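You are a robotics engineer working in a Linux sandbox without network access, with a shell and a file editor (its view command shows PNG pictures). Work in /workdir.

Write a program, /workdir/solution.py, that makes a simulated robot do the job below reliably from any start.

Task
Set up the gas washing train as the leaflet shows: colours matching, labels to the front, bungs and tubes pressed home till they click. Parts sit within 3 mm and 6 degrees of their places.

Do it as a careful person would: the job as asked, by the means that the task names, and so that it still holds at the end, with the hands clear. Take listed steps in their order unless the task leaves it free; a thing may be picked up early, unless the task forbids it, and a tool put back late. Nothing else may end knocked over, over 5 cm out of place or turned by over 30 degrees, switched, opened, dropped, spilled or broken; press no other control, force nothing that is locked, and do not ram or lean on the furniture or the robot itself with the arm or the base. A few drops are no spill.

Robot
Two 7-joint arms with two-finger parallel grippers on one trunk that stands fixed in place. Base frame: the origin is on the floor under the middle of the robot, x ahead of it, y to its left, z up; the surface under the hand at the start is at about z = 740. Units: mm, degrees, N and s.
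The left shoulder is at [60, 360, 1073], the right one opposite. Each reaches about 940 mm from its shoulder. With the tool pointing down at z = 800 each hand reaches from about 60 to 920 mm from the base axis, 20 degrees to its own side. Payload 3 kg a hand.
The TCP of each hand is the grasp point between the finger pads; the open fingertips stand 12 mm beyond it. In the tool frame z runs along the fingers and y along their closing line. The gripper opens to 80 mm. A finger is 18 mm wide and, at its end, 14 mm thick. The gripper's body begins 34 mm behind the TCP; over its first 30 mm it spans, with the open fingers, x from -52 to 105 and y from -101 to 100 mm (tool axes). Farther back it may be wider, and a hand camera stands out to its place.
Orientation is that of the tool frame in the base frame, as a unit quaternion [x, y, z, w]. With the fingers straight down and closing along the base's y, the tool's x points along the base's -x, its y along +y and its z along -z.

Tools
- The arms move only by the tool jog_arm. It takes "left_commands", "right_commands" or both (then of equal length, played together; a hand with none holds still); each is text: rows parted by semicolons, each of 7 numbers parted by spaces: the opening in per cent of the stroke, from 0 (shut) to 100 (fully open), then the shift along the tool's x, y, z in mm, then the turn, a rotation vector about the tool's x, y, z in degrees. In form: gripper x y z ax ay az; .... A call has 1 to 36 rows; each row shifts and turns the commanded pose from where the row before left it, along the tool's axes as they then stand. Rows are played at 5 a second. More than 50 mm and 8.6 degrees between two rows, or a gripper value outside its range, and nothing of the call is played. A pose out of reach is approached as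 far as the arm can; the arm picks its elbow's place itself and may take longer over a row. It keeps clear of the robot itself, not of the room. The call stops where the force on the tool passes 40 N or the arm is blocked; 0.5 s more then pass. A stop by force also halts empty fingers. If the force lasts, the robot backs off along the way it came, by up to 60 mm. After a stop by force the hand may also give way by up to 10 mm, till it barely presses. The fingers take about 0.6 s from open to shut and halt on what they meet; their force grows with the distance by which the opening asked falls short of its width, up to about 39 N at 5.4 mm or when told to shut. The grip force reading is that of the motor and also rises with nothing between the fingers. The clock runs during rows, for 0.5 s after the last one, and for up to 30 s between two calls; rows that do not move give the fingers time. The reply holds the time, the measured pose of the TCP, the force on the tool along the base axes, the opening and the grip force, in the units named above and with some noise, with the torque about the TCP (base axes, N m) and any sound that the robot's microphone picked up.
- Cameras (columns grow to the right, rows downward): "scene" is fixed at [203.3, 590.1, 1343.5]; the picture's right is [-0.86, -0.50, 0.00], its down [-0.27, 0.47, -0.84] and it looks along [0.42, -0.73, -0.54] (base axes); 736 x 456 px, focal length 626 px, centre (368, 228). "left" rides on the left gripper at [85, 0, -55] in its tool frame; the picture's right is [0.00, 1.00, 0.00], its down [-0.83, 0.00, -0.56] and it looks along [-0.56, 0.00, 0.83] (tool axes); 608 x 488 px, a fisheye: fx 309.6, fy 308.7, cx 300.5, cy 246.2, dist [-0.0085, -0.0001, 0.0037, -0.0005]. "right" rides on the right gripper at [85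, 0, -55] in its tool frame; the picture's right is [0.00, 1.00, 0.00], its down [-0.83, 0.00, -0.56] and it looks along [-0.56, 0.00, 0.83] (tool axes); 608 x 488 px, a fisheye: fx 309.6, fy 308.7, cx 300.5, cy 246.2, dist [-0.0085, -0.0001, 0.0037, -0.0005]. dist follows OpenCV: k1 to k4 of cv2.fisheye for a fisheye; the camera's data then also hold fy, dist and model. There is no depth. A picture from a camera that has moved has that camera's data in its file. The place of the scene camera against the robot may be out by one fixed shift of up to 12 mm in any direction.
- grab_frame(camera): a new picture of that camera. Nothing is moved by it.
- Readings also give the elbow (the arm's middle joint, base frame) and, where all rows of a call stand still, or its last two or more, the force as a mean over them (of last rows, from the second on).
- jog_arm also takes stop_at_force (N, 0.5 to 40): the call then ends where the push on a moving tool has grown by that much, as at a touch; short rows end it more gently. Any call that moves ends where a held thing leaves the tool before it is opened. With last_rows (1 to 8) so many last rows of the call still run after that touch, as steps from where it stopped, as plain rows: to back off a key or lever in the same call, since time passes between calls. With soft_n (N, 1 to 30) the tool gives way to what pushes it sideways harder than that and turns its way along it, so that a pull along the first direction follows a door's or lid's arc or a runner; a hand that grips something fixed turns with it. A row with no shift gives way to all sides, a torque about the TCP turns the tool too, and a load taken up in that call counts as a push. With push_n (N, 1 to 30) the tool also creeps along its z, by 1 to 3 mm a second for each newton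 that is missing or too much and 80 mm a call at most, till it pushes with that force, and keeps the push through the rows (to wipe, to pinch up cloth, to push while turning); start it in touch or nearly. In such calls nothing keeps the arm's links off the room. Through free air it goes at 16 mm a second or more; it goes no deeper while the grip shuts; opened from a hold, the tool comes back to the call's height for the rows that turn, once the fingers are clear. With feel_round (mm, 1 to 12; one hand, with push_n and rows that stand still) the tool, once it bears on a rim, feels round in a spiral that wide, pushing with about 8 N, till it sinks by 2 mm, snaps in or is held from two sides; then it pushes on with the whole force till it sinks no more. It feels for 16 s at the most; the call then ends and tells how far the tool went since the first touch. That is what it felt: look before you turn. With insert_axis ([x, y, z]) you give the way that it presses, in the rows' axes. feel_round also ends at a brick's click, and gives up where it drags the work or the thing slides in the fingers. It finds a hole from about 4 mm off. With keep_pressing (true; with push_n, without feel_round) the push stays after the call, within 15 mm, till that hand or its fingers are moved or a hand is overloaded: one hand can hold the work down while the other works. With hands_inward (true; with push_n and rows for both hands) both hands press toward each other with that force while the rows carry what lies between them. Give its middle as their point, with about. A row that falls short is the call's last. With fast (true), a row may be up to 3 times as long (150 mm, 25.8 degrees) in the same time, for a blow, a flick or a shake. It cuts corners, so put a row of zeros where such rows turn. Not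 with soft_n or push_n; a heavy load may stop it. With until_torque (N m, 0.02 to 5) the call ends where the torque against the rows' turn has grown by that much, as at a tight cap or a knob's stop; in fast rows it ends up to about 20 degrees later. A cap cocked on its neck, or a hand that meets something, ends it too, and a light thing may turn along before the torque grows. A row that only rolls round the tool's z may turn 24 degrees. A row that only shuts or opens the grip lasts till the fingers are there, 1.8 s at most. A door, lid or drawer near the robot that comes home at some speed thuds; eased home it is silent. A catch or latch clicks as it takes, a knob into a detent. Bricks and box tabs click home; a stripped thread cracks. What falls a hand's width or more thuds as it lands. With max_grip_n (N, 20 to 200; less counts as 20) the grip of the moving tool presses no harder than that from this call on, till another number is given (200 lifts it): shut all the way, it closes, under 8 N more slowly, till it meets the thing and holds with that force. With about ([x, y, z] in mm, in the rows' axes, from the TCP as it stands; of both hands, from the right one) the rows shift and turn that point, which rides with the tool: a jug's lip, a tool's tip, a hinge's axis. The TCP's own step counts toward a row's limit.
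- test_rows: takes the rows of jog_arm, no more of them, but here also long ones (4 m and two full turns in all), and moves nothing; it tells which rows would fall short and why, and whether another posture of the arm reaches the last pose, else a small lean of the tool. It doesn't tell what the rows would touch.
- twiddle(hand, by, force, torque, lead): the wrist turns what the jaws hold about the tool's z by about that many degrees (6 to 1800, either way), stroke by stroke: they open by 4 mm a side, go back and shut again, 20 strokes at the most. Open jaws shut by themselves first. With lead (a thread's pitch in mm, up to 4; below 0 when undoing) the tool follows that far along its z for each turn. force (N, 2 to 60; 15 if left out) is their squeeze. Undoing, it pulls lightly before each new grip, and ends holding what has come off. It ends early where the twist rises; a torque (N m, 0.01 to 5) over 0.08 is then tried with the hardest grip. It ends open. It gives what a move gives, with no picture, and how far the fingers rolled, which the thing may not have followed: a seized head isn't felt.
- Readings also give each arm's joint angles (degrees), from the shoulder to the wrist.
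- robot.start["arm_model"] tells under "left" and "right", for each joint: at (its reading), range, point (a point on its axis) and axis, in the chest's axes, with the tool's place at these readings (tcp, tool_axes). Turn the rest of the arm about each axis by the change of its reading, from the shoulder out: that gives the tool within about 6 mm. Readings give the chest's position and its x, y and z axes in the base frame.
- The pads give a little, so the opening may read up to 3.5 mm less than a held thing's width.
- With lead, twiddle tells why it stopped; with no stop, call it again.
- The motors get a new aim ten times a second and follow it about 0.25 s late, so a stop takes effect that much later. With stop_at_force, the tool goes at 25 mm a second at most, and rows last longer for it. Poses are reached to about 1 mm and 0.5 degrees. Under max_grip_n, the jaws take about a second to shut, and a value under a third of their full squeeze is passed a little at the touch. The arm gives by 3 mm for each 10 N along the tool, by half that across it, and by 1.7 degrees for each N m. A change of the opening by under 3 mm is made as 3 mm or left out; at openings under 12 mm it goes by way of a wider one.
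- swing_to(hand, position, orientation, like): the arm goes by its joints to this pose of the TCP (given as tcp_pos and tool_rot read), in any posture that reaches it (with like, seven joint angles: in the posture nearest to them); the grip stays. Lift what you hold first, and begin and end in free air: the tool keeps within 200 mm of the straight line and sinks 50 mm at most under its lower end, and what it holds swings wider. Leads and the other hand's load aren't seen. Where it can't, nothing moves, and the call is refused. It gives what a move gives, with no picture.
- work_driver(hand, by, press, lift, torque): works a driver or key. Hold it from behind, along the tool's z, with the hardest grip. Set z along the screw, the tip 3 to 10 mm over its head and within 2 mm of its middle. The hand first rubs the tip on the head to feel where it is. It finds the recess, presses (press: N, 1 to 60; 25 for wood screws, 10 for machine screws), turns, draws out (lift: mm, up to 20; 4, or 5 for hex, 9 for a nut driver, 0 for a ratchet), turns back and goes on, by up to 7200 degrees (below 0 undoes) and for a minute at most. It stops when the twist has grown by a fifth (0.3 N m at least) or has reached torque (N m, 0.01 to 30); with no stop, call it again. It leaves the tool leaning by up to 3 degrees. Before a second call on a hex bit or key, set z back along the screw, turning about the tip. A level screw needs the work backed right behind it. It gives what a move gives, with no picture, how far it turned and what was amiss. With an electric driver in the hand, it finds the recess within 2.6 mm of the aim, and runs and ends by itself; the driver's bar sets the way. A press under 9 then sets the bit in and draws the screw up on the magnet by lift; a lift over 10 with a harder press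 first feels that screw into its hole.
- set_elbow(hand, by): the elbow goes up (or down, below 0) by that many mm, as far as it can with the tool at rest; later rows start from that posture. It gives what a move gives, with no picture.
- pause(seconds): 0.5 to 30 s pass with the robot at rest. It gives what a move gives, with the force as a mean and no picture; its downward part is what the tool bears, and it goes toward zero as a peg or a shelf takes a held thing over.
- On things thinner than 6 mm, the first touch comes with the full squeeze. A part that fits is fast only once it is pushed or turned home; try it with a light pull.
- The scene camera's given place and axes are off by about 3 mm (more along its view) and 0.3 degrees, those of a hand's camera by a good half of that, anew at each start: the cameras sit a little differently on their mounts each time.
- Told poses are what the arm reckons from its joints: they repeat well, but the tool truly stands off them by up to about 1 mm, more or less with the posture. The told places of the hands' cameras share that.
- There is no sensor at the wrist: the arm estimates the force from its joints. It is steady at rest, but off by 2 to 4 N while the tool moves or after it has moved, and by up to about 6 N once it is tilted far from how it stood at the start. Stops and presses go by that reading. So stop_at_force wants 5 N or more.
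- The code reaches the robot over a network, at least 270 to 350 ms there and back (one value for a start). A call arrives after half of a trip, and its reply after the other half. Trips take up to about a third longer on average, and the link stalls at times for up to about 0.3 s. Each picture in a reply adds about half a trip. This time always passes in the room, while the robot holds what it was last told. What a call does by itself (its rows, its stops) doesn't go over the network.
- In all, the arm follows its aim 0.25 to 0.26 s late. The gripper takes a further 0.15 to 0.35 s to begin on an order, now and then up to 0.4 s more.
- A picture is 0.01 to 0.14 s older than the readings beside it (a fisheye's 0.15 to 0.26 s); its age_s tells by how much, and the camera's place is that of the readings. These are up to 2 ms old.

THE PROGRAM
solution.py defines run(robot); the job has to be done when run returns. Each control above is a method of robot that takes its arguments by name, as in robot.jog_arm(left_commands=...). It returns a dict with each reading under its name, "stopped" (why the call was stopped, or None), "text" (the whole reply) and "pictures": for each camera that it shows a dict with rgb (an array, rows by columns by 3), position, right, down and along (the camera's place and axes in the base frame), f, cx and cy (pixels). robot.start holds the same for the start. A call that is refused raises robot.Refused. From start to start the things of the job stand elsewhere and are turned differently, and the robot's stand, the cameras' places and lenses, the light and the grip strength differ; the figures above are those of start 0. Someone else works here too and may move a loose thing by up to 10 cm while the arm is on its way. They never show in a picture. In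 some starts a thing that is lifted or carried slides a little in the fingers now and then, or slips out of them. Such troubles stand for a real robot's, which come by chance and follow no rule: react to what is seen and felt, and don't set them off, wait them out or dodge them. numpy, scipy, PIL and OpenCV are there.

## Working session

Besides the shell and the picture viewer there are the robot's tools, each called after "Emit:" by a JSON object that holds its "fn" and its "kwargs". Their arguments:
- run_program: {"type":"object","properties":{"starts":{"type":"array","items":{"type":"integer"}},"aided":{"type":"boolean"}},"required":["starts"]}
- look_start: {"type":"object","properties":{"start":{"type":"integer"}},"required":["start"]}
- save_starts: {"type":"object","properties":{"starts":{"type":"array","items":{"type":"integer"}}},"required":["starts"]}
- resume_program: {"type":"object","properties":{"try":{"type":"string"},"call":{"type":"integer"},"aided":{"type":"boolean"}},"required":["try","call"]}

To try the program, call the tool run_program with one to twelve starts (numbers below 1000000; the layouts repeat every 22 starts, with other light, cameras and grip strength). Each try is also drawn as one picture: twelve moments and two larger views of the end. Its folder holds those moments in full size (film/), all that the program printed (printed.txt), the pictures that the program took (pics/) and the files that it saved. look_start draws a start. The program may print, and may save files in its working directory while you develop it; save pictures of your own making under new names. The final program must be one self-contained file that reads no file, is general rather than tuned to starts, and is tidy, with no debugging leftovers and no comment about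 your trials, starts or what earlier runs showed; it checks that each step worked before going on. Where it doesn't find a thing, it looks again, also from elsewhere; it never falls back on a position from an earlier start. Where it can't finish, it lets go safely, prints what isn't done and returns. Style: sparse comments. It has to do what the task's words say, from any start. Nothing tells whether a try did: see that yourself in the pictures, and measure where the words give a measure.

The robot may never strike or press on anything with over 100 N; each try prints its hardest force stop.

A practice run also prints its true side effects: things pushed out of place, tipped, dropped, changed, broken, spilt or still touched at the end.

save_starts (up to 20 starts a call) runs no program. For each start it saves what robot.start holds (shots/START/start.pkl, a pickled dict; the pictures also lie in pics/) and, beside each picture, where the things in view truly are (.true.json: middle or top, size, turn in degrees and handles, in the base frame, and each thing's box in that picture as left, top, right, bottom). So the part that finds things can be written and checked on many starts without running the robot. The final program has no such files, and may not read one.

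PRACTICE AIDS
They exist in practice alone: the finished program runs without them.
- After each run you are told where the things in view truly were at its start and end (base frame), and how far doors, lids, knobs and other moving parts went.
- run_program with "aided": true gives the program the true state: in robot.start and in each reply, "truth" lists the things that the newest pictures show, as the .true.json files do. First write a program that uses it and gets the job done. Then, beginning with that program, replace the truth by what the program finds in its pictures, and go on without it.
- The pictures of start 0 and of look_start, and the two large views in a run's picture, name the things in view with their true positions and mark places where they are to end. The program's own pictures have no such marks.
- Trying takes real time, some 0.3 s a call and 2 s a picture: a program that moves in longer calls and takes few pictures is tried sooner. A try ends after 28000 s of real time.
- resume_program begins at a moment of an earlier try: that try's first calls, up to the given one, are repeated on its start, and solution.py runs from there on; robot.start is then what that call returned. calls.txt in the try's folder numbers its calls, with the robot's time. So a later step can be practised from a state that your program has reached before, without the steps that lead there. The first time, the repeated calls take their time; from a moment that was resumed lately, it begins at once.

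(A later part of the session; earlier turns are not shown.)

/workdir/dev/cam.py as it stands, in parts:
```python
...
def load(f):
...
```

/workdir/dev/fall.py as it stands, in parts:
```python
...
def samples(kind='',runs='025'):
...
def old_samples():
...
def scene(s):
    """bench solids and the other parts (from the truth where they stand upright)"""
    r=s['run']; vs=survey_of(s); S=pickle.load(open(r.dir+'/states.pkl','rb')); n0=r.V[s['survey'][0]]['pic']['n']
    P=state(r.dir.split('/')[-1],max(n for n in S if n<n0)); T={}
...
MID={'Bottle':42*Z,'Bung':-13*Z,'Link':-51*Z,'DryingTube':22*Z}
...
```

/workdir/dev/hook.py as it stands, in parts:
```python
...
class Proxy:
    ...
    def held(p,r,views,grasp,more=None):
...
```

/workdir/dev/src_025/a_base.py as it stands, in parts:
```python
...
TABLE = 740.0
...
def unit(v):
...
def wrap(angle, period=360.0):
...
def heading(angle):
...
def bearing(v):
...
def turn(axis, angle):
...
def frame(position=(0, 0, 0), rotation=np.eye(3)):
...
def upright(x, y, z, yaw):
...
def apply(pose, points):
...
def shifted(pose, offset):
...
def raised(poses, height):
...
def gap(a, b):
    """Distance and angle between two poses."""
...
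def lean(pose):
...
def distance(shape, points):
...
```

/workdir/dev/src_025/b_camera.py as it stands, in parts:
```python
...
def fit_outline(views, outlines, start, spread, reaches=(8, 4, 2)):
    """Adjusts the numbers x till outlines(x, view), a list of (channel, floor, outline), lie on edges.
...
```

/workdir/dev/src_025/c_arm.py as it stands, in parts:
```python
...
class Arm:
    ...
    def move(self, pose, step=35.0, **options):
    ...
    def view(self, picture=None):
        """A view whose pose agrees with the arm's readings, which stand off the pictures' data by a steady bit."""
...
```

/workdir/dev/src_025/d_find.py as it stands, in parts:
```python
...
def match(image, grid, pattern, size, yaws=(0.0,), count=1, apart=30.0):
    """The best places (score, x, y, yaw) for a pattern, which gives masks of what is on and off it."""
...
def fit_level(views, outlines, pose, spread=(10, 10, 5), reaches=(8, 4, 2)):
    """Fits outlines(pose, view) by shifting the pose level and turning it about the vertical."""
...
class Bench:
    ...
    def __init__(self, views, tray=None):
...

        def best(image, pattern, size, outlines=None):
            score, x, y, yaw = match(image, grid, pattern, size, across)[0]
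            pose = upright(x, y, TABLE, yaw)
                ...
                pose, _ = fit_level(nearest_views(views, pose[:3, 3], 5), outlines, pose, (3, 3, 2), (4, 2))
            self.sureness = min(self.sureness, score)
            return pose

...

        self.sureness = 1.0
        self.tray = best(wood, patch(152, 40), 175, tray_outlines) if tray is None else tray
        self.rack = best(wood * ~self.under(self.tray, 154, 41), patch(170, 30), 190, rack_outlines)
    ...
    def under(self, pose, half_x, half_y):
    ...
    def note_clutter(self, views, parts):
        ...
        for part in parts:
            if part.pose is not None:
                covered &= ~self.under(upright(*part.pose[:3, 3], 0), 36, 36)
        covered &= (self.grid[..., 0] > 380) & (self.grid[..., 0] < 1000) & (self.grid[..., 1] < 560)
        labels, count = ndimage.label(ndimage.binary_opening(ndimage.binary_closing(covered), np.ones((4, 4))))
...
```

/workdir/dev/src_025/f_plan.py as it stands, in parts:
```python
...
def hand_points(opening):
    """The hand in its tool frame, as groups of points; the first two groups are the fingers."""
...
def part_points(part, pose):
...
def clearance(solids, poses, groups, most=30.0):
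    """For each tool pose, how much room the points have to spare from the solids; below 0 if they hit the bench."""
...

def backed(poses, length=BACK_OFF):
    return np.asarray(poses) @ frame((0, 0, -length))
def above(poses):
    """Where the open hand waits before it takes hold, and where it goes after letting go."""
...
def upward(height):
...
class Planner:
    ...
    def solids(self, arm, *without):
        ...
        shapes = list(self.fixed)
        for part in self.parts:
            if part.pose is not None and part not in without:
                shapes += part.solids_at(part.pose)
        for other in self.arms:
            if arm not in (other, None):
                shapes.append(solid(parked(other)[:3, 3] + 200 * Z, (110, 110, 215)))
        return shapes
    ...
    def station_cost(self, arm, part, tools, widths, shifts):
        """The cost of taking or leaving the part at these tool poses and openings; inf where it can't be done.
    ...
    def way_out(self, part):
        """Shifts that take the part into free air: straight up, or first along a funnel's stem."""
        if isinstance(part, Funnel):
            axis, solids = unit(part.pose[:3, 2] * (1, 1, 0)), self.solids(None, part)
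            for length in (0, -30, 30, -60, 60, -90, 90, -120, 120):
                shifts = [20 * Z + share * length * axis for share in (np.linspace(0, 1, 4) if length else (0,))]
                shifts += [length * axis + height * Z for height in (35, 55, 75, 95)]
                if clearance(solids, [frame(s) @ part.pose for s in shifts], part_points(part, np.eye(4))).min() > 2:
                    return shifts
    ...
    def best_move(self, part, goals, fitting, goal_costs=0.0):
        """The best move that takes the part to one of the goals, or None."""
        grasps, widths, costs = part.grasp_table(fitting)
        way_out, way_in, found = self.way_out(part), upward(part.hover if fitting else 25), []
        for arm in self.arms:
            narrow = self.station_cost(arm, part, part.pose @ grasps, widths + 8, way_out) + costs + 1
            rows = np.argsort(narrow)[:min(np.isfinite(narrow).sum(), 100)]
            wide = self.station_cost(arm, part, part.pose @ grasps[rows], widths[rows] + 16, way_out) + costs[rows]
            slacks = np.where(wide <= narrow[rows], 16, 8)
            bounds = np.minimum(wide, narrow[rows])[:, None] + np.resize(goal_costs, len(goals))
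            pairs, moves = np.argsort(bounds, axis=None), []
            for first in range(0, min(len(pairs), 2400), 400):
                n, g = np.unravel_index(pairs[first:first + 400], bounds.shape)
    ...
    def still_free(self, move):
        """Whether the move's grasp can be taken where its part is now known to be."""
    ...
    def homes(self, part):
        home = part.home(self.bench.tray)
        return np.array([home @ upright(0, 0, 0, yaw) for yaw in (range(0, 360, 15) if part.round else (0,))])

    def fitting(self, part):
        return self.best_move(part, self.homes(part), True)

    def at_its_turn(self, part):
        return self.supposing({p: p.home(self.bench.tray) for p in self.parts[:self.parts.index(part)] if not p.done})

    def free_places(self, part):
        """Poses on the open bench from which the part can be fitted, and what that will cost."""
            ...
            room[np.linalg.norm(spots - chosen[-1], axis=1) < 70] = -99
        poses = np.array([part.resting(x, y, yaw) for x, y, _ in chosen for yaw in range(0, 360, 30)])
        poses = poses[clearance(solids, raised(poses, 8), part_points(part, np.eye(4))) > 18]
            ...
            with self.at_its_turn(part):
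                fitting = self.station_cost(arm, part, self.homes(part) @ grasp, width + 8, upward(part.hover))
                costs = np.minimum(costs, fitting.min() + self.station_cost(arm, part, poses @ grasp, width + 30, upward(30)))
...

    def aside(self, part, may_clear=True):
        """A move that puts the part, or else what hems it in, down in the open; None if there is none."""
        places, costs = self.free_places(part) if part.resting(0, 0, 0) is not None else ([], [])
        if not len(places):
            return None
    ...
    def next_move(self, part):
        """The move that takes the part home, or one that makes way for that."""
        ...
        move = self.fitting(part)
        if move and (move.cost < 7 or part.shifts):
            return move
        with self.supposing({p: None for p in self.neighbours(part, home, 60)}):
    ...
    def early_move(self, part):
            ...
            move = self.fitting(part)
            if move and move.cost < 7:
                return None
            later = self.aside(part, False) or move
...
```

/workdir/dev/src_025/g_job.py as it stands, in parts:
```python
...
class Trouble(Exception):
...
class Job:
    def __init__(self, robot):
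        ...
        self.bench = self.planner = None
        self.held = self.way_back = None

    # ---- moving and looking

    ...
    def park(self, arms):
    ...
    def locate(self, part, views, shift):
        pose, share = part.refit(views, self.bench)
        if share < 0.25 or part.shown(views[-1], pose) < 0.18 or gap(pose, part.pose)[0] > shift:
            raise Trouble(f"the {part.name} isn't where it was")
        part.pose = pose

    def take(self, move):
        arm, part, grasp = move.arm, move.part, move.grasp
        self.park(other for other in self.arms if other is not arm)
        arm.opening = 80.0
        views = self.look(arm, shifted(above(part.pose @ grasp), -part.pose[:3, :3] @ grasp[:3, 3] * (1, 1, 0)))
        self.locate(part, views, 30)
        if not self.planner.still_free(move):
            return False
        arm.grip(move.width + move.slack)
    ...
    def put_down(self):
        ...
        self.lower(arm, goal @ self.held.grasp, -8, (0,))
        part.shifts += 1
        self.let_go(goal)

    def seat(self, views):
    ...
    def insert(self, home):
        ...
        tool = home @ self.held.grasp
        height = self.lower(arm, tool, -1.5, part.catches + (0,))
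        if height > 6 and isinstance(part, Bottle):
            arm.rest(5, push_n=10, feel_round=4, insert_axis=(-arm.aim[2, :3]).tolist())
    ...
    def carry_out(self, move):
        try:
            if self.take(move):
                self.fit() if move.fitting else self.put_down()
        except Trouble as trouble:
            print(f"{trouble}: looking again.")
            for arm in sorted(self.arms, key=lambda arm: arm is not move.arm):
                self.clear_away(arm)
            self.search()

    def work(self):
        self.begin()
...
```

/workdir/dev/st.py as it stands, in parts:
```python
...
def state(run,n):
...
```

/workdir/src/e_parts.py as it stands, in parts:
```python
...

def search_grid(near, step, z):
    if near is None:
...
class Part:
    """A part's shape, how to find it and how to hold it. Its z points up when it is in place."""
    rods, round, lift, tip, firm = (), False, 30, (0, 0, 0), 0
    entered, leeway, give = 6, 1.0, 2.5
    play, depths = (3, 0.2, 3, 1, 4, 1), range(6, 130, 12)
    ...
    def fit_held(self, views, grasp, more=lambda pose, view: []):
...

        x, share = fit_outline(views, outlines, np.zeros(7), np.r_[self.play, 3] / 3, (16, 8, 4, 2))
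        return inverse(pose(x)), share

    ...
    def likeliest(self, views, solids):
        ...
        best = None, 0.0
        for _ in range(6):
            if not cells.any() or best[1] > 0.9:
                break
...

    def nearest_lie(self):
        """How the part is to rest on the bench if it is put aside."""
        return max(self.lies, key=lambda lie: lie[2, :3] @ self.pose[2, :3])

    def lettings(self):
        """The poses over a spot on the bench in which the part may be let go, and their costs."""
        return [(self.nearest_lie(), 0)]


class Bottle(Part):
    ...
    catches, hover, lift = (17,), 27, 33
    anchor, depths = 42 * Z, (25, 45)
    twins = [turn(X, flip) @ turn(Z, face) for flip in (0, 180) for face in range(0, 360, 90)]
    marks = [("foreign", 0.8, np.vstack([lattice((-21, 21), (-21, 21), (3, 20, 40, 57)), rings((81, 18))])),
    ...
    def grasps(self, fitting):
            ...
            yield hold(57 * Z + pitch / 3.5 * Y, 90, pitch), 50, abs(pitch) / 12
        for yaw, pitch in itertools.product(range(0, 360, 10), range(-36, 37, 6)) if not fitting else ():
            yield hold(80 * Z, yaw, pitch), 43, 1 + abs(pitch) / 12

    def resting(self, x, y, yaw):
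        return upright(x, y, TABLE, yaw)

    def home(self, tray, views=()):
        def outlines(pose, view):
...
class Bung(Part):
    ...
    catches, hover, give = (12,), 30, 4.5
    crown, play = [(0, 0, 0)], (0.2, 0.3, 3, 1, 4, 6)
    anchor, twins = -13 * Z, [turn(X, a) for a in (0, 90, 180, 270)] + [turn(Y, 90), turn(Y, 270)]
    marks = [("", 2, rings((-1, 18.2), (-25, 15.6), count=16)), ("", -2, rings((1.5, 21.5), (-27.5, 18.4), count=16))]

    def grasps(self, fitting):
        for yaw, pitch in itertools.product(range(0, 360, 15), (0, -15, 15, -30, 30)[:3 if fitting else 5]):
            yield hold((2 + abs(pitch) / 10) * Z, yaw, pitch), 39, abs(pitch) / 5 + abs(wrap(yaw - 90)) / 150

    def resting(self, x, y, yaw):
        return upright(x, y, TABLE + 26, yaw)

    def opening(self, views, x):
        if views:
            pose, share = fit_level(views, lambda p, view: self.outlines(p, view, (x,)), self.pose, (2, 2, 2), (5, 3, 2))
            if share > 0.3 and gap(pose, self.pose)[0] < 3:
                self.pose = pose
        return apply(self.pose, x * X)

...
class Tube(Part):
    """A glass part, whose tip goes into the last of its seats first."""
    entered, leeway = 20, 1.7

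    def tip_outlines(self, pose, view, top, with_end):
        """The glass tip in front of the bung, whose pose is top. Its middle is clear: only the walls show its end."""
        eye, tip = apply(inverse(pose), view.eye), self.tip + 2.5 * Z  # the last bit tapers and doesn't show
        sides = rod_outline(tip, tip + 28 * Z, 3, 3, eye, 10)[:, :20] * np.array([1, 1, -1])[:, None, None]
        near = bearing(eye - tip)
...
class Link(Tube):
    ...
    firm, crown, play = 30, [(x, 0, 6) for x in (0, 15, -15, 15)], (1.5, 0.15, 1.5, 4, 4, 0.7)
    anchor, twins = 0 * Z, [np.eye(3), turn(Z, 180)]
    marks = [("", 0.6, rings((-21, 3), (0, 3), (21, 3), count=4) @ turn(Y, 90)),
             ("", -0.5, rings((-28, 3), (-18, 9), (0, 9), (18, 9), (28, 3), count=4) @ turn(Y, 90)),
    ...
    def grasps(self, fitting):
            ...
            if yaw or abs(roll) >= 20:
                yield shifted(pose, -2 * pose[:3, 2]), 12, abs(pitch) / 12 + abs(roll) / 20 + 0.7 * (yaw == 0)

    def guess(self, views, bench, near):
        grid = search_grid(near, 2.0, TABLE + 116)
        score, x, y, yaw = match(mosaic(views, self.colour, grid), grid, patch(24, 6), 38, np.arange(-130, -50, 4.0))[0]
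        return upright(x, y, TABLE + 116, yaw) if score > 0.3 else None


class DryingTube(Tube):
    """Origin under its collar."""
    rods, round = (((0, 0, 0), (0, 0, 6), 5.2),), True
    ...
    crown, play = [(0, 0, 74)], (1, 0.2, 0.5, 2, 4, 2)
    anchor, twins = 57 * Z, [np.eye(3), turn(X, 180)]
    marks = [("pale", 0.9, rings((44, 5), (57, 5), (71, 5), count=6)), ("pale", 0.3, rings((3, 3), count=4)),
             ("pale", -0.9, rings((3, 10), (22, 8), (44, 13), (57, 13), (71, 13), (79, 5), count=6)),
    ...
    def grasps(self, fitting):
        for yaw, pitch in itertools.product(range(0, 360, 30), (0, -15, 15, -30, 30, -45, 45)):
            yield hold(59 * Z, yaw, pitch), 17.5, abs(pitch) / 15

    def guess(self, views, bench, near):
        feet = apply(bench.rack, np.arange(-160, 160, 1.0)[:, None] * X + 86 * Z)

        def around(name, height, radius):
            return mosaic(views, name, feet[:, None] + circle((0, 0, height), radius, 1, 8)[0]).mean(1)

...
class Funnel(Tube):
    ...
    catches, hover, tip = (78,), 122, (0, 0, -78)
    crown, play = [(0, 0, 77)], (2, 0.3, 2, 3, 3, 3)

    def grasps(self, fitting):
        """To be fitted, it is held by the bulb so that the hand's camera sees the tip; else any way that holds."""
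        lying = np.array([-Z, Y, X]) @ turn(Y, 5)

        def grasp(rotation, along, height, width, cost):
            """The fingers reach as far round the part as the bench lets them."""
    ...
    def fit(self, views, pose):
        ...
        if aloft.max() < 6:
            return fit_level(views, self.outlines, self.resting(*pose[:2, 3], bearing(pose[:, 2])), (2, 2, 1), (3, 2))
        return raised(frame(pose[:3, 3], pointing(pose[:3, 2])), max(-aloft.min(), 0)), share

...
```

```bash
cd /workdir; python3 - <<'P'
def sub(f,a,b,n=1):
    s=open(f).read(); assert s.count(a)>=1,(f,a); open(f,'w').write(s.replace(a,b,n))
E='src/e_parts.py'
sub(E,'''    rods, round, lift, tip, firm = (), False, 30, (0, 0, 0), 0
''','''    rods, round, rolls, lift, tip, firm = (), False, False, 30, (0, 0, 0), 0
''')
sub(E,'''    def nearest_lie(self):
        """How the part is to rest on the bench if it is put aside."""
        return max(self.lies, key=lambda lie: lie[2, :3] @ self.pose[2, :3])

    def lettings(self):
        """The poses over a spot on the bench in which the part may be let go, and their costs."""
        return [(self.nearest_lie(), 0)]
''','''    def resting(self):
        """How the part has to rest on the bench to be fitted from there."""
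        return self.lies[0]

    def lettings(self):
        """The poses over a spot on the bench in which the part may be let go, with their costs."""
        return [(self.resting(), 0)]
''')
# bottle
sub(E,'''    anchor, depths = 42 * Z, (25, 45)
''','''    lies = [np.eye(4)] + [lying(25, 90, spin) for spin in range(0, 360, 90)]
    anchor, depths = 42 * Z, (25, 45, 65)
''')
sub(E,'''        for yaw, pitch in itertools.product(range(0, 360, 10), range(-36, 37, 6)) if not fitting else ():
            yield hold(80 * Z, yaw, pitch), 43, 1 + abs(pitch) / 12

    def resting(self, x, y, yaw):
        return upright(x, y, TABLE, yaw)
''','''        for yaw, pitch in itertools.product(range(0, 360, 10), range(-96, 97, 6)) if not fitting else ():
            yield hold(80 * Z, yaw, pitch), 43, 1 + min(abs(pitch), 42) / 12

    def lettings(self):
        return [(lie, lean(lie) / 9) for lie in self.lies[:5 if self.fallen else 1]]
''')
# bung
sub(E,'''    crown, play = [(0, 0, 0)], (0.2, 0.3, 3, 1, 4, 6)
''','''    crown, play = [(0, 0, 0)], (0.2, 0.3, 3, 1, 4, 6)
    rolls, lies = True, [frame(26 * Z), lying(19.4, 84), lying(0, 180)]
''')
sub(E,'''            yield hold((2 + abs(pitch) / 10) * Z, yaw, pitch), 39, abs(pitch) / 5 + abs(wrap(yaw - 90)) / 150

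    def resting(self, x, y, yaw):
        return upright(x, y, TABLE + 26, yaw)
''','''            yield hold((2 + abs(pitch) / 10) * Z, yaw, pitch), 39, abs(pitch) / 5 + abs(wrap(yaw - 90)) / 150
        for yaw, pitch in itertools.product(range(0, 360, 30), range(-180, 180, 6)) if not fitting else ():
            if abs(pitch) > 30:
                yield hold(-13 * Z, yaw, pitch) @ frame(-9 * Z), 37, 3

    def lettings(self):
        """Let go at a slant, it tips onto its foot or, on the way there from its head, onto its side."""
        tilts = itertools.product((10, 20, 30, 84, 96, 108), range(0, 360, 30)) if self.fallen else ()
        return [(self.lies[0], 0)] + [(lying(max(26 * np.cos(np.radians(tilt)) + 16.7 * np.sin(np.radians(tilt)),
                                                 19.5 * np.sin(np.radians(tilt))), tilt, spin), tilt / 12) for tilt, spin in tilts]
''')
# tubes
sub(E,'''    entered, leeway = 20, 1.7

''','''    entered, leeway = 20, 1.7

    def resting(self):
        return max(self.lies, key=lambda lie: lie[2, :3] @ self.pose[2, :3])

''')
sub(E,'''    anchor, twins = 0 * Z, [np.eye(3), turn(Z, 180)]
''','''    lies = [lying(6, 88.4, spin) for spin in (90, -90)]
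    anchor, twins = 0 * Z, [np.eye(3), turn(Z, 180)]
''')
sub(E,'''                yield shifted(pose, -2 * pose[:3, 2]), 12, abs(pitch) / 12 + abs(roll) / 20 + 0.7 * (yaw == 0)
''','''                yield shifted(pose, -2 * pose[:3, 2]), 12, abs(pitch) / 12 + abs(roll) / 20 + 0.7 * (yaw == 0)
        for pose, out in astride(frame((39.5, 0, -25)), 4.7, (90, -90), (-48, -53, -58)):
            yield pose, 10, 1 + out / 5
        for x in (0, -12, 12) if not fitting else ():
            for pose, out in astride(frame(x * X, turn(Y, 90)), 6, range(0, 360, 15), SIDEWAYS):
                yield pose, 12, 1 + out / 5 + abs(x) / 12
        for x in (39.5, -39.5) if not fitting else ():
            for pose, out in astride(frame((x, 0, -27)), 5, (90, -90), SIDEWAYS):
                yield pose, 10, 3 + out / 5
''')
sub(E,'''    anchor, twins = 57 * Z, [np.eye(3), turn(X, 180)]
''','''    rolls, lies = True, [lying(8.6, 90)]
    anchor, twins = 57 * Z, [np.eye(3), turn(X, 180)]
''')
sub(E,'''            yield hold(59 * Z, yaw, pitch), 17.5, abs(pitch) / 15
''','''            yield hold(59 * Z, yaw, pitch), 17.5, abs(pitch) / 15
        for pose, out in astride(frame(58 * Z), 8.6, range(0, 360, 30), (-48, -53, -58) if fitting else SIDEWAYS):
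            yield pose, 17.5, 3 + out / 5
        for z, width in ((3, 10), (22, 6), (-15, 6)) if not fitting else ():
            for pose, out in astride(frame(z * Z), 8.6, (0, 180), SIDEWAYS):
                yield pose, width, 5 + out / 5
''')
sub(E,'''    crown, play = [(0, 0, 77)], (2, 0.3, 2, 3, 3, 3)
''','''    crown, play = [(0, 0, 77)], (2, 0.3, 2, 3, 3, 3)
    rolls, lies = True, [lying(10.1, 85)]
    anchor, twins = 3 * Z, [np.eye(3), turn(X, 180)]
    marks = [("", 0.6, rings((1.5, 3), (4.5, 3), count=4)), ("", -0.6, rings((-5, 3), (3, 10), (11, 3), count=4)),
             ("glint", 0.7, lattice((0,), (0,), np.r_[-74:-6:6, 12:44:6])), ("glint", -0.7, rings(*((z, 8) for z in (-65, -45, -25, 25)), count=4)),
             ("foreign", 0.4, rings((58, 11), (72, 12), count=6)), ("foreign", -0.4, rings((58, 22), (84, 12), count=6))]
''')
sub(E,'''    def resting(self, x, y, yaw):
        return frame((x, y, TABLE + 10.1), pointing(np.cos(0.087) * heading(yaw) + np.sin(0.087) * Z))

''','')
sub(E,'''            return fit_level(views, self.outlines, self.resting(*pose[:2, 3], bearing(pose[:, 2])), (2, 2, 1), (3, 2))
''','''            flat = upright(*pose[:2, 3], TABLE, bearing(pose[:, 2])) @ self.lies[0]
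            return fit_level(views, self.outlines, flat, (2, 2, 1), (3, 2))
''')
sub(E,'''def search_grid(''','''SIDEWAYS = [side * pitch for side in (1, -1) for pitch in (50, 63, 76, 90, 104, 117, 130)]


def search_grid(''')
P
python3 - <<'P'
import sys; sys.path.insert(0,'/workdir/dev')
from sv import *
np.set_printoptions(precision=2,suppress=True)
p=parts_list()
f=p[8]; print(f.grasp_table(True)[0][0])
for g,o in astride(frame(62*Z),15.5,(0,180),(-48,)): print(g,o); break
l=p[6]
for g,o in astride(frame((39.5,0,-25)),4.7,(90,),(-48,)): print(g[:3].ravel(),o)
for q in p[2::2]+p[9:]: print(q.name,[len(q.grasp_table(k)[0]) for k in (True,False)])
P
```

```text
[[-0.73  0.    0.68 -1.36]
 [ 0.    1.    0.    0.  ]
 [-0.68  0.   -0.73 63.46]
 [ 0.    0.    0.    1.  ]]
[[-0.67  0.    0.74 -2.  ]
 [ 0.    1.    0.    0.  ]
 [-0.74  0.   -0.67 62.  ]
 [ 0.    0.    0.    1.  ]] 2
[ -0.    -1.     0.    39.5   -0.67   0.     0.74  -2.    -0.74   0.
  -0.67 -25.  ] 2
[ -0.    -1.     0.    39.5   -0.67   0.     0.74 -10.84  -0.74   0.
  -0.67 -25.  ] 10.839913362958452
[ -0.    -1.     0.    39.5   -0.67   0.     0.74 -11.84  -0.74   0.
  -0.67 -25.  ] 11.839913362958452
[ -0.    -1.     0.    39.5   -0.67   0.     0.74 -13.34  -0.74   0.
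  -0.67 -25.  ] 13.339913362958452
yellow bottle [5, 1193]
blue bung [72, 708]
blue link tube [99, 4355]
thistle funnel [6, 2910]
drying tube [228, 1092]
```

```bash
cd /workdir; python3 - <<'P'
def sub(f,a,b,n=1):
    s=open(f).read(); assert s.count(a)>=1,(f,a); open(f,'w').write(s.replace(a,b,n))
F='src/f_plan.py'
sub(F,'''def backed(''','''def aloft(poses, grasps):
    """For each pose of a part and each grasp, whether the hand points down with its body clear of the bench."""
    corners = np.array([(108, 0, -48), (-52, 0, -44), *itertools.product((-22, 22), (-101, 101), (-36,))])
    lowest = np.min([poses[:, 2] @ (grasps @ np.r_[corner, 1]).T for corner in corners], 0)
    return (lowest > TABLE + 4.5) & (poses[:, 2, :3] @ grasps[:, :3, 2].T < -0.48)


def backed(''')
sub(F,'''        """Shifts that take the part into free air: straight up, or first along a funnel's stem."""
        if isinstance(part, Funnel):
            axis, solids = unit(part.pose[:3, 2] * (1, 1, 0)), self.solids(None, part)
            for length in (0, -30, 30, -60, 60, -90, 90, -120, 120):
                shifts = [20 * Z + share * length * axis for share in (np.linspace(0, 1, 4) if length else (0,))]
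                shifts += [length * axis + height * Z for height in (35, 55, 75, 95)]
''','''        """Shifts that take the part into free air: straight up, or first out from under something."""
        if lean(part.pose) > 15:
            yaw, solids = bearing(part.pose[:3, 2]), self.solids(None, part)
            for length, way in [(0, 0), *itertools.product((30, 60, 90, 120), (180, 0, 90, -90))]:
                out = length * heading(yaw + way)
                shifts = [20 * Z + share * out for share in (np.linspace(0, 1, 4) if length else (0,))]
                shifts += [out + height * Z for height in (35, 55, 75, 95)]
''')
sub(F,'''        grasps, widths, costs = part.grasp_table(fitting)
        way_out, way_in, found''','''        rows = np.flatnonzero(aloft(part.pose[None], part.grasp_table(fitting)[0])[0])
        grasps, widths, costs = (column[rows] for column in part.grasp_table(fitting))
        goal_costs = np.where(aloft(goals, grasps).T, goal_costs, np.inf)
        least = goal_costs.min(1)
        grasps, widths, costs, goal_costs = (c[np.isfinite(least)] for c in (grasps, widths, costs, goal_costs))
        way_out, way_in, found''')
sub(F,'''        for arm in self.arms:
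            narrow = self.station_cost(arm, part, part.pose @ grasps, widths + 8, way_out) + costs + 1
            rows = np.argsort(narrow)[:min(np.isfinite(narrow).sum(), 100)]
''','''        for arm in self.arms:
            narrow = self.station_cost(arm, part, part.pose @ grasps, widths + 8, way_out) + costs + 1
            rows = np.argsort(narrow + least[np.isfinite(least)])[:min(np.isfinite(narrow).sum(), 100)]
''')
sub(F,'''            bounds = np.minimum(wide, narrow[rows])[:, None] + np.resize(goal_costs, len(goals))
            pairs, moves = np.argsort(bounds, axis=None), []
''','''            bounds = np.minimum(wide, narrow[rows])[:, None] + goal_costs[rows]
            pairs, moves = np.argsort(bounds, axis=None)[:np.isfinite(bounds).sum()], []
''')
sub(F,'''    def fitting(self, part):
        return self.best_move(part, self.homes(part), True)
''','''    def fitting(self, part):
        """Bottles and bungs have to stand on the bench first. A link that is held by its leg is let go a bit high."""
        if part.fallen and not isinstance(part, Tube):
            return None
        return self.best_move(part, raised(self.homes(part), 15 * (part.fallen and not part.round)), True)
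''')
s=open(F).read()
a=s.index("        poses = np.array([part.resting(x, y, yaw)"); b=s.index("    def aside(")
s=s[:a]+'''        places = np.array([upright(x, y, TABLE, yaw) for x, y, _ in chosen for yaw in range(0, 360, 30)])
        places = places[clearance(solids, raised(places @ part.resting(), 8), part_points(part, np.eye(4))) > 18]
        poses, costs = places @ part.resting(), np.full(len(places), np.inf)
        grasps, widths, own_costs = part.grasp_table(True)
        best = np.argmin(own_costs + 99 * (clearance([], poses[:1] @ grasps, hand_points(widths.max() + 8)) < 0)) if len(poses) else 0
        grasp, width = grasps[best], widths[best]
        for arm in self.arms:
            with self.at_its_turn(part):
                fitting = self.station_cost(arm, part, raised(self.homes(part), 15) @ grasp, width + 8, upward(part.hover))
                costs = np.minimum(costs, fitting.min() + self.station_cost(arm, part, poses @ grasp, width + 30, upward(30)))
        lettings, extras = map(np.array, zip(*part.lettings()))
        usable = np.isfinite(costs)
        return (places[usable, None] @ lettings).reshape(-1, 4, 4), (costs[usable, None] + extras).ravel()

'''+s[b:]
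open(F,'w').write(s)
sub(F,'''        places, costs = self.free_places(part) if part.resting(0, 0, 0) is not None else ([], [])
''','''        places, costs = self.free_places(part)
''')
G='src/g_job.py'
sub(G,'''            for part in self.parts:
                if not part.done:
                    part.pose = part.find(views, self.bench)
            if all(part.pose is not None for part in self.parts):
                break
''','''            loose = [part for part in self.parts if not part.done]
            for part in loose:
                part.pose, part.fallen = part.find(views, self.bench), False
            doubtful = [part for part in loose if part.pose is None or part.last_seen is not None]
            for part in doubtful:
                part.find_anyhow(views, Planner(self.arms, self.bench, self.parts).solids(None, *doubtful))
            if all(part.pose is not None for part in self.parts):
                break
''')
sub(G,'''        pose, share = part.refit(views, self.bench)
        if share < 0.25 or part.shown(views[-1], pose) < 0.18 or gap(pose, part.pose)[0] > shift:
            raise Trouble(f"the {part.name} isn't where it was")
        part.pose = pose
''','''        """Measures where the part is from close by. Returns whether it is turned about as was thought."""
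        before, part.last_seen = part.pose, part.pose[:3, 3]
        if part.fallen:
            pose, score = part.refit_fallen(views, self.planner.solids(None, part), before, len(views) > 2 and [np.eye(3)])
            there = score > 0.5
        else:
            pose, share = part.refit(views, self.bench)
            there = share > 0.25 and part.shown(views[-1], pose) > 0.18
        if not there or np.linalg.norm(apply(pose, part.anchor) - apply(before, part.anchor)) > shift:
            raise Trouble(f"the {part.name} isn't where it was")
        part.pose = pose
        return not part.fallen or gap(pose, before)[1] < 25
''')
sub(G,'''        self.locate(part, views, 30)
        if not self.planner.still_free(move):
''','''        if not self.locate(part, views, 30) or not self.planner.still_free(move):
''')
P
grep -n "last_seen\|resting" src/*.py
```

```text
src/e_parts.py:64:        self.fallen, self.last_seen = False, None
src/e_parts.py:159:            away = points - (points if self.last_seen is None else self.last_seen)
src/e_parts.py:210:    def resting(self):
src/e_parts.py:216:        return [(self.resting(), 0)]
src/e_parts.py:367:    def resting(self):
src/f_plan.py:229:        places = places[clearance(solids, raised(places @ part.resting(), 8), part_points(part, np.eye(4))) > 18]
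src/f_plan.py:230:        poses, costs = places @ part.resting(), np.full(len(places), np.inf)
src/g_job.py:90:            doubtful = [part for part in loose if part.pose is None or part.last_seen is not None]
src/g_job.py:107:        before, part.last_seen = part.pose, part.pose[:3, 3]
```

```bash
cd /workdir; python3 - <<'P'
def sub(f,a,b,n=1):
    s=open(f).read(); assert s.count(a)>=1,(f,a); open(f,'w').write(s.replace(a,b,n))
F='src/f_plan.py'; G='src/g_job.py'; E='src/e_parts.py'
sub(F,'''        home = part.home(self.bench.tray)
        return np.array([home @ upright''','''        """Where the part may be let go. A fallen link is held by its leg, so the fingers stop it a bit high."""
        home = raised(part.home(self.bench.tray), 15 * (part.fallen and isinstance(part, Link)))
        return np.array([home @ upright''')
sub(F,'''        """Bottles and bungs have to stand on the bench first. A link that is held by its leg is let go a bit high."""
        if part.fallen and not isinstance(part, Tube):
            return None
        return self.best_move(part, raised(self.homes(part), 15 * (part.fallen and not part.round)), True)
''','''        """The best move that takes the part home; a fallen bottle or bung has to be stood up first."""
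        return None if part.fallen and not isinstance(part, Tube) else self.best_move(part, self.homes(part), True)

    @staticmethod
    def will_do(move):
        """Whether a move home is too easy to be worth putting the part down elsewhere first."""
        part = move and move.part
        return bool(move) and (move.cost < 7 + 4 * part.fallen or part.shifts or isinstance(part, Tube) and lean(part.pose) < 15)
''')
sub(F,"raised(self.homes(part), 15) @ grasp","self.homes(part) @ grasp")
sub(F,"        if move and (move.cost < 7 or part.shifts):\n","        if self.will_do(move):\n")
sub(F,"            if move and move.cost < 7:\n","            if self.will_do(move):\n")
sub(G,'''        self.held = self.way_back = None
''','''        self.held = self.way_back = None
        self.close_views = {}
''')
sub(G,'''                part.find_anyhow(views, Planner(self.arms, self.bench, self.parts).solids(None, *doubtful))
''','''                part.find_anyhow(views, Planner(self.arms, self.bench, self.parts).solids(None, *doubtful))
                if part.pose is not None and not part.fallen:
                    part.last_seen = None
''')
sub(G,"        before, part.last_seen = part.pose, part.pose[:3, 3]\n","        before = part.pose\n")
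sub(G,'''        arm, part, grasp = move.arm, move.part, move.grasp
        self.park(''','''        """Lifts the part. Returns False, having touched nothing, if a close look calls for another move."""
        arm, part, grasp = move.arm, move.part, move.grasp
        self.park(''')
sub(G,'''        arm.opening = 80.0
        views = self.look(arm, shifted(above(part.pose @ grasp), -part.pose[:3, :3] @ grasp[:3, 3] * (1, 1, 0)))
        if not self.locate(part, views, 30) or not self.planner.still_free(move):
            return False
''','''        views, self.close_views = self.close_views.get(part), {}
        if views is None:
            arm.opening = 80.0
            views = self.look(arm, shifted(above(part.pose @ grasp), -part.pose[:3, :3] @ grasp[:3, 3] * (1, 1, 0)))
            if not self.locate(part, views, 30) or not self.planner.still_free(move):
                self.close_views = {part: views}
                return False
''')
sub(G,'''        part.shifts += 1
        self.let_go(goal)
''','''        self.let_go(None if part.fallen and not isinstance(part, Tube) else goal)
        part.shifts += 1
        part.fallen = isinstance(part, (Link, DryingTube))
        part.last_seen = goal[:3, 3] if part.fallen else None
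''')
sub(G,'''        height = self.lower(arm, tool, -1.5, part.catches + (0,))
''','''        height = self.lower(arm, tool, self.held.goal[2, 3] - home[2, 3] - 1.5, part.catches + (0,))
''')
sub(G,'''        try:
            if self.take(move):
                self.fit() if move.fitting else self.put_down()
        except Trouble as trouble:
            print(f"{trouble}: looking again.")
            for arm in sorted(self.arms, key=lambda arm: arm is not move.arm):
                self.clear_away(arm)
            self.search()
''','''        """Makes the move. Where it fails or leaves a part in doubt, clears the hands away and looks at everything."""
        try:
            if self.take(move):
                self.fit() if move.fitting else self.put_down()
            if move.part.pose is not None:
                return
        except Trouble as trouble:
            print(f"{trouble}: looking again.")
        if self.held:
            self.put_back()
        move.part.last_seen = move.arm.pose[:3, 3]
        for arm in sorted(self.arms, key=lambda arm: arm is not move.arm):
            self.clear_away(arm)
        self.search()
''')
sub(G,"            for _ in range(6):\n                due","            for _ in range(10):\n                due")
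sub(E,'''        x, share = fit_outline(views, outlines, np.zeros(7), np.r_[self.play, 3] / 3, (16, 8, 4, 2))
''','''        play = (2.5, 0.3, 2.5, 4, 4, 4) if self.fallen else self.play
        x, share = fit_outline(views, outlines, np.zeros(7), np.r_[play, 3] / 3, (16, 8, 4, 2))
''')
D='src/d_find.py'
sub(D,'''            if part.pose is not None:
                covered &= ~self.under(upright(*part.pose[:3, 3], 0), 36, 36)
''','''            for shape in part.solids_at(part.pose) if part.pose is not None else ():
                covered &= np.min([distance(shape, self.grid + z * Z) for z in (5, 25)], 0) > 13
''')
sub(D,'''            self.sureness = min(self.sureness, score)
''','')
sub(D,'''        self.sureness = 1.0
''','')
sub(D,"            score, x, y, yaw = match(image, grid, pattern, size, across)[0]","            _, x, y, yaw = match(image, grid, pattern, size, across)[0]")
P
cat dev/t12.py dev/t9.py
```

```text
import sys,time,pickle; sys.path.insert(0,'dev')
from sv import *
class FakeArm:
    def __init__(s,st,name):
        s.name=name; s.side=1 if name=='left' else -1
        s.kinematics=Kinematics(st['arm_model'][name],frame(st['chest position'],np.array(st['chest axes']).T))
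        s.pose=s.aim=frame((370,s.side*340,1050),tool_rotation(0))
def world(l):
    st=pickle.load(open(f'shots/{l}/start.pkl','rb'))
    d,poses=pickle.load(open(f'dev/cache/w{l}.pkl','rb')); b=Bench.__new__(Bench); b.__dict__=d
    parts=parts_list()
    for p,q in zip(parts,poses): p.pose=q
    arms=[FakeArm(st,h) for h in HANDS]
    return Planner(arms,b,parts)
def desc(T):
    y,t=yaw_and_tilt(T[:3,:3]); return f'{y:.0f}/{np.linalg.norm(t):.0f}'
def short(p): return (p.colour[0]+type(p).__name__[:2]) if not p.round else type(p).__name__[:3]
def do(m):
    s=f' {m.arm.name[0].upper()}{m.cost:.1f}' if m.fitting else f' <{short(m.part)} {m.arm.name[0].upper()}{m.cost:.0f} {desc(m.part.pose@m.grasp)}{' s%.0f w%.0f'%(np.degrees(np.arcsin(abs(m.grasp[2,1]))),m.width) if m.part.round else ''}>{m.goal[0,3]:.0f},{m.goal[1,3]:.0f}>'
    if m.fitting and (m.cost>6 or isinstance(m.part,Funnel)): s+=f'[{desc(m.part.pose@m.grasp)}>{desc(m.goal@m.grasp)}]'
    m.part.pose=m.goal; m.part.done=m.fitting; m.part.shifts+=1
    return s
if __name__=='__main__':
  for l in map(int,sys.argv[1:]):
    P=world(l); line=f'{l:2d}'; t0=time.time()
    for p in P.parts[1:]:
        for k in range(3):
            m=P.early_move(p) if not p.shifts else None
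            if not m: break
            line+=do(m)
    line+=' |'
    for p in P.parts+P.parts:
        if p.done: continue
        for k in range(4):
            m=P.next_move(p)
            if m is None: break
            line+=do(m)
            if p.done: break
        if not p.done: line+=f' **{p.name}**'
    print(line,f't{time.time()-t0:.0f}',flush=True)
import sys,time,pickle; sys.path.insert(0,'dev')
from sv import *
NAMES={'red bottle':'generator bottle','blue bottle':'wash bottle','yellow bottle':'trap bottle'}
def true_pose(n,T):
    t=T[NAMES.get(n,n)]; c=np.array(t['centre'],float)
    if 'bottle' in n: return upright(*(c-42*Z),t['yaw'])
    if 'bung' in n: return upright(*(c+13*Z),t['yaw'])
    if 'link' in n: return upright(*(c+51*Z),t['yaw'])
    if 'drying' in n: return upright(*(c-22*Z),t['yaw'])
if __name__=='__main__':
  E={}
  for l in map(int,sys.argv[1:]):
    vs,T=views(l); t0=time.time(); b=Bench(vs); line=f'{l:2d}'; parts=parts_list()
    for p in parts:
        p.pose=pose=p.find(vs,b)
        if pose is None: line+=f' | {p.name} NONE {getattr(p,"dbg","")}'; continue
        if 'funnel' in p.name:
            t=T[p.name]; pass
        else:
            tp=true_pose(p.name,T); e=np.r_[(pose-tp)[:2,3],wrap(bearing(pose[:,0])-bearing(tp[:,0]))]
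            E.setdefault(type(p).__name__,[]).append(e)
            pass
            if np.abs(e[:2]).max()>2.5 or abs(e[2])>5: line+=f" | {p.name} {e.round(1)}"
    b.note_clutter(vs,parts)
    line+=' clutter '+' '.join(f'{c[1][2]:.0f}' for c in b.clutter)
    pickle.dump((b.__dict__,[p.pose for p in parts]),open(f'dev/cache/w{l}.pkl','wb'))
    print(line,f't{time.time()-t0:.0f}',flush=True)
  for k,e in E.items(): print(k,'med',np.median(e,0).round(2),'mad',(1.48*np.median(np.abs(e-np.median(e,0)),0)).round(2))
```

```bash
cd /workdir; export OMP_NUM_THREADS=1 OPENBLAS_NUM_THREADS=1; sed -i "s/m.part.pose=m.goal; m.part.done=m.fitting; m.part.shifts+=1/m.part.pose=m.part.home(P.bench.tray) if m.fitting else m.goal; m.part.done=m.fitting; m.part.shifts+=1; m.part.fallen=isinstance(m.part,(Link,DryingTube))/" dev/t12.py; (python3 dev/t9.py $(seq 0 10) > /tmp/a1; python3 dev/t12.py $(seq 0 10) >> /tmp/a1 2>&1) & (python3 dev/t9.py $(seq 11 21) > /tmp/a2; python3 dev/t12.py $(seq 11 21) >> /tmp/a2 2>&1); wait; cat /tmp/a1 /tmp/a2 | grep -v "^ *[0-9]* clutter [0-9 ]* t[0-9]*$" | cut -c1-230
```

```text
Still running in the background as job /tmp/bash_jobs.1000/a9c6b9f3e2c4 (pid 8435).
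```

```bash
cat /tmp/bash_jobs.1000/a9c6b9f3e2c4/stdout; tail -3 /tmp/bash_jobs.1000/a9c6b9f3e2c4/stderr
```

```text
 9 | blue link tube [-0.6 -2.6 -1.6] clutter 65 55 55 t8
Bottle med [-0.31 -0.04 -0.22] mad [0.5  0.8  1.66]
Bung med [-0.33 -0.08 -0.04] mad [0.79 0.55 1.05]
Link med [-0.19 -0.11  0.33] mad [1.02 0.47 0.53]
DryingTube med [-0.4   0.15  0.07] mad [0.68 0.98 0.23]
 0 | L0.2 L3.2 L3.2 L1.7 R1.5 R3.7 R1.2 R0.0 <Fun L3 -134/12 s29 w35>510,290> L0.6[-30/42>-165/43] L1.0 t58
 1 <Fun R6 -30/24 s53 w39>550,-330> | <rBo R8 175/30>730,-290> R0.0 L3.2 L5.8 R5.2 R1.5 R1.9 R1.2 R0.0 R0.9[-30/42>135/43] L0.0 t74
 2 | <rBo R0 5/0>450,-10> L0.0 <Fun L1 44/13 s4 w31>430,30> L3.2 L3.8 L1.7 R1.5 R1.8 L4.7 R5.9 L0.5[-30/42>-150/43] L1.0 t96
 3 | R0.0 L3.2 R3.2 L1.5 R1.5 L1.6 L3.8 R1.2 R5.8[-110/38>130/47] L0.0 t190
 4 <Fun L3 -36/12 s45 w39>450,330> | R0.0 L4.9 <yBo R4 139/0>790,-270> R3.2 L1.5 R1.5 L2.1 R1.3 R0.0 L0.5[-60/42>150/43] L0.0 t68
 5 <Fun L3 -14/0 s56 w39>550,310> | <rBo R1 -168/0>750,-310> R0.0 L3.2 R3.2 L1.5 R1.5 R1.5 L5.0 R3.3 L0.7[-30/42>-135/43] L1.0 t48
 6 <Fun L1 -43/11 s16 w31>470,130> | L0.0 <bBo L4 162/0>790,330> L3.2 L3.2 L1.9 R1.5 L1.8 L3.7 R0.5 L0.6[-90/42>-180/43] L1.0 t63
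 7 | R2.2 L3.2 L3.2 L1.9 R1.5 L1.9 R0.6 R0.0 R1.5[-84/42>150/43] L0.0 t53
 8 <Fun L7 -21/0 s60 w39>570,310> | <rBo R3 -173/18>430,70> R0.0 L3.2 L4.7 L1.6 R1.5 R1.9 R0.6 R0.0 L0.2[0/42>150/43] L0.0 t56
 9 <Fun L2 -41/0 s44 w39>430,30> | R5.3 <bBo L4 13/0>450,170> R3.2 <yBo L4 -2/0>450,-150> L3.2 L1.6 R1.5 R1.8 L3.7 R3.7 L0.5[-30/42>-150/43] L1.0 t56
10 <Fun L6 26/0 s60 w39>430,-10> | R0.0 L3.2 L3.2 L1.6 R1.5 R1.7 R0.8 R0.0 L0.6[-90/42>150/43] L0.0 t53
13 | red bottle [-0.6  0.2  6.3] | yellow bottle [-1.5 -0.9 10.4] clutter 65 55 55 45 35 t8
18 | drying tube [-0.3  3.7  0.2] clutter 65 65 55 45 45 t11
21 | red bottle [ -0.6  -0.3 -11.3] | yellow bottle [ 1.  -1.2  5. ] clutter 65 55 55 55 t8
Bottle med [-0.1  -0.14  0.26] mad [0.76 0.72 1.06]
Bung med [ 0.29 -0.07  0.02] mad [0.63 0.79 1.21]
Link med [ 0.33 -0.4   0.13] mad [1.02 0.92 0.69]
DryingTube med [ 0.05  0.08 -0.08] mad [0.63 1.23 0.44]
11 | R0.1 <bBo L4 -41/0>630,310> L3.2 <yBo R4 22/0>790,-330> R3.2 L1.8 R1.8 R1.5 R0.5 R0.0 <Fun L5 -71/30 s41 w39>550,290> L0.2[0/42>150/43] L0.0 t75
12 | R0.0 L4.4 <yBo L4 -118/0>430,-150> L3.2 L1.6 R1.5 R1.6 R1.4 R0.0 <Fun L5 4/6 s60 w39>430,-190> R1.1[90/42>150/43] L0.0 t84
13 | L0.0 L3.4 R3.2 L1.7 L1.6 R1.5 R0.0 R0.0 R2.0[-96/42>150/43] L0.0 t75
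14 | R0.0 <bBo L5 -17/6>430,-110> L3.2 R3.2 L1.8 R1.7 L1.8 R2.5 R0.0 R2.9[-113/42>135/43] L0.0 t79
15 | R1.7 L3.2 <yBo L4 66/0>430,-110> L3.2 L1.5 R1.5 R1.9 R0.6 R0.0 <Fun R2 -177/0 s32 w39>590,-330> R0.7[0/42>150/43] L0.0 t101
16 <rBu L2 5/0>730,350> | L0.0 <bBo L5 -11/6>430,130> R3.2 L3.5 L1.5 R1.5 R3.4 R2.8 R0.0 <Fun R3 -74/18 s13 w31>430,-210> L0.9[30/42>-180/43] L0.0 t93
17 <Dry L6 -90/50 s0 w18>430,370> | R0.0 <bBo L4 84/0>470,-10> R3.2 R3.2 L1.5 R2.0 R1.8 L1.5 R0.0 <Fun L10 -177/29 s44 w39>470,-10> L0.7[-90/42>-180/43] L5.3 t143
18 | R0.0 L3.2 L3.3 L2.9 R1.7 L1.6 R2.6 R0.0 <Fun L0 -98/0 s0 w31>550,350> L0.2[0/42>165/43] L0.0 t55
19 | R1.6 <bBo L4 -79/0>570,190> L3.2 <yBo R4 -32/0>730,-330> R3.2 L1.7 R1.7 R1.8 R0.0 R0.0 L2.3[-87/38>180/47] L0.0 t62
20 <Fun R10 42/12 s0 w6>470,310> | R0.0 L3.2 <yBo L6 164/12>470,-10> L3.2 L1.5 R1.7 R1.5 R2.4 R0.0 L0.4[30/42>-180/43] L0.0 t59
21 | R0.0 L3.2 L3.3 L1.5 R1.5 R1.7 L3.8 R0.5 <Fun R1 15/0 s4 w31>470,70> L0.5[-90/42>-180/43] L0.0 t66
```

```bash
cd /workdir; export OMP_NUM_THREADS=1 OPENBLAS_NUM_THREADS=1; cat > dev/t41.py <<'P'
import sys,time,os; sys.path.insert(0,'/workdir/dev')
from fall import *
from t12 import desc
def found(s,fresh=False):
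    f=f"/workdir/dev/cache/f{s['id']}{s['name'].replace(' ','')}.pkl"
    if fresh or not os.path.exists(f):
        P,part,vs=scene(s); solids=P.solids(None,part); part.last_seen=s['centre'] if s['drop'] is None else s['drop']
        pose,score=part.likeliest(vs,solids); p0,s0=pose,score
        if s['close'] and pose is not None: pose,score=part.refit_fallen([s['run'].view(i) for i in s['close']],solids,pose)
        part.pose=pose
        pickle.dump((dict(P.bench.__dict__),[p.pose for p in P.parts],p0,s0,score),open(f,'wb'))
    r=s['run']; S=pickle.load(open(r.dir+'/states.pkl','rb')); P=state(r.dir.split('/')[-1],min(S)); b,poses,p0,s0,score=pickle.load(open(f,'rb')); P.bench.__dict__=b; P.fixed=P.bench.solids()
    for p,q in zip(P.parts,poses): p.pose=q
    return P,[p for p in P.parts if p.name==s['name']][0],s0,score
if __name__=='__main__':
 for kind in sys.argv[1:]:
  for s in list(samples(kind))+[s for s in old_samples() if kind in s['name']]:
    if s['tilt']==0 and s['centre'][2] in (782,753): continue
    P,part,s0,score=found(s); t=time.time()
    if part.pose is None: print(s['id'],s['name'],'NONE'); continue
    m=MID[type(part).__name__]; o=f"{s['id']} {s['name'][:8]:8s} l{s['tilt']:<4.0f}{s0:.2f} {score:.2f} d{np.round(apply(part.pose,m)-s['centre']).astype(int).tolist()} l{lean(part.pose):<4.0f} up{part.pose[2,1]:+.0f}"
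    part.fallen=True; part.shifts=0
    for p in P.parts[:P.parts.index(part)]: p.pose=P.bench.tray@p.place; p.done=True
    for k in range(4):
        mv=P.next_move(part)
        if mv is None: o+=' **none'; break
        o+=f" | {'' if mv.part is part else mv.part.name}{mv.arm.name[0].upper()}{mv.cost:.0f} w{mv.width:.0f} {desc(mv.part.pose@mv.grasp)}>{desc(mv.goal@mv.grasp)} {'FIT' if mv.fitting else 'l%.0f'%lean(mv.goal)}"
        if mv.fitting: break
        q=mv.part; q.pose=mv.goal; q.shifts+=1
        if isinstance(q,Bung):
            R=frame(q.pose[:3,3],pointing(q.pose[:3,2])); q.pose=upright(*R[:2,3],TABLE,bearing(R[:,2]))@q.lies[int(lean(R)>50)]
        q.fallen=lean(q.pose)>15 and not isinstance(q,Funnel)
    print(o,f't{time.time()-t:.0f}',flush=True)
P
python3 dev/t41.py link > /tmp/a1 2>&1 & python3 dev/t41.py drying bung > /tmp/a2 2>&1; wait; cat /tmp/a1 /tmp/a2 | cut -c1-220
```

```text
69 blue lin l88  1.10 1.26 d[2, -2, 0] l88   up+1 **none t1
69 yellow l l139 0.98 1.18 d[-1, -1, 1] l140  up-1 **none t0
70 blue lin l88  1.07 1.23 d[0, 1, 0] l88   up-1 **none t2
70 yellow l l90  0.95 1.23 d[0, 2, -2] l88   up-1 **none t1
71 blue lin l88  1.08 1.24 d[0, 0, 0] l88   up-1 **none t1
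73 blue lin l88  1.10 1.31 d[1, 0, 0] l88   up+1 **none t2
73 yellow l l150 0.62 1.21 d[0, -1, 2] l149  up-1 **none t1
76 blue lin l88  0.71 1.00 d[0, -1, 0] l88   up-1 **none t2
76 yellow l l88  0.92 1.20 d[0, 0, 0] l88   up-1 **none t0
78 blue lin l88  1.07 1.20 d[0, -1, 0] l88   up-1 **none t1
78 yellow l l91  0.97 1.21 d[2, 0, -4] l88   up-1 **none t1
65 blue lin l145 0.75 0.75 d[0, 0, 0] l144  up-1 **none t1
69 drying t l90  0.68 0.90 d[0, -1, 3] l83   up+0 **none t1
70 drying t l90  0.85 0.90 d[1, -1, 0] l90   up-0 **none t1
71 drying t l90  0.76 0.81 d[1, 2, 0] l90   up+0 **none t1
73 drying t l90  0.80 0.71 d[3, 0, 0] l90   up+0 **none t1
76 drying t l92  0.71 1.17 d[1, 0, 3] l94   up+0 **none t1
78 drying t l90  0.77 0.72 d[0, 0, 5] l90   up+0 **none t1
65 drying t l96  0.77 0.77 d[26, -112, 4] l81   up+0 **none t1
66 red bung l180 1.11 1.24 d[0, 1, 0] l180  up+0 | R17 w37 0/18>60/54 l108 | L6 w37 -120/42>120/32 l10 | L1 w39 -150/0>0/0 FIT t12
68 red bung l180 1.02 1.20 d[-2, -1, 0] l180  up-0 | L13 w37 -123/30>-0/54 l96 | L7 w37 -0/0>-0/54 l30 | L1 w39 -90/0>0/0 FIT t7
75 blue bun l142 0.67 0.92 d[-1, 0, 2] l139  up+0 **none t1
77 yellow b l180 0.97 1.21 d[0, 0, 0] l180  up-0 | R13 w37 119/30>0/54 l96 | R7 w37 -0/0>-0/54 l30 | R2 w39 -90/0>0/0 FIT t7
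79 red bung l84  0.97 1.36 d[0, -1, 0] l84   up+0 **none t1
79 blue bun l84  0.58 0.91 d[1, -1, 0] l85   up-0 **none t1
```

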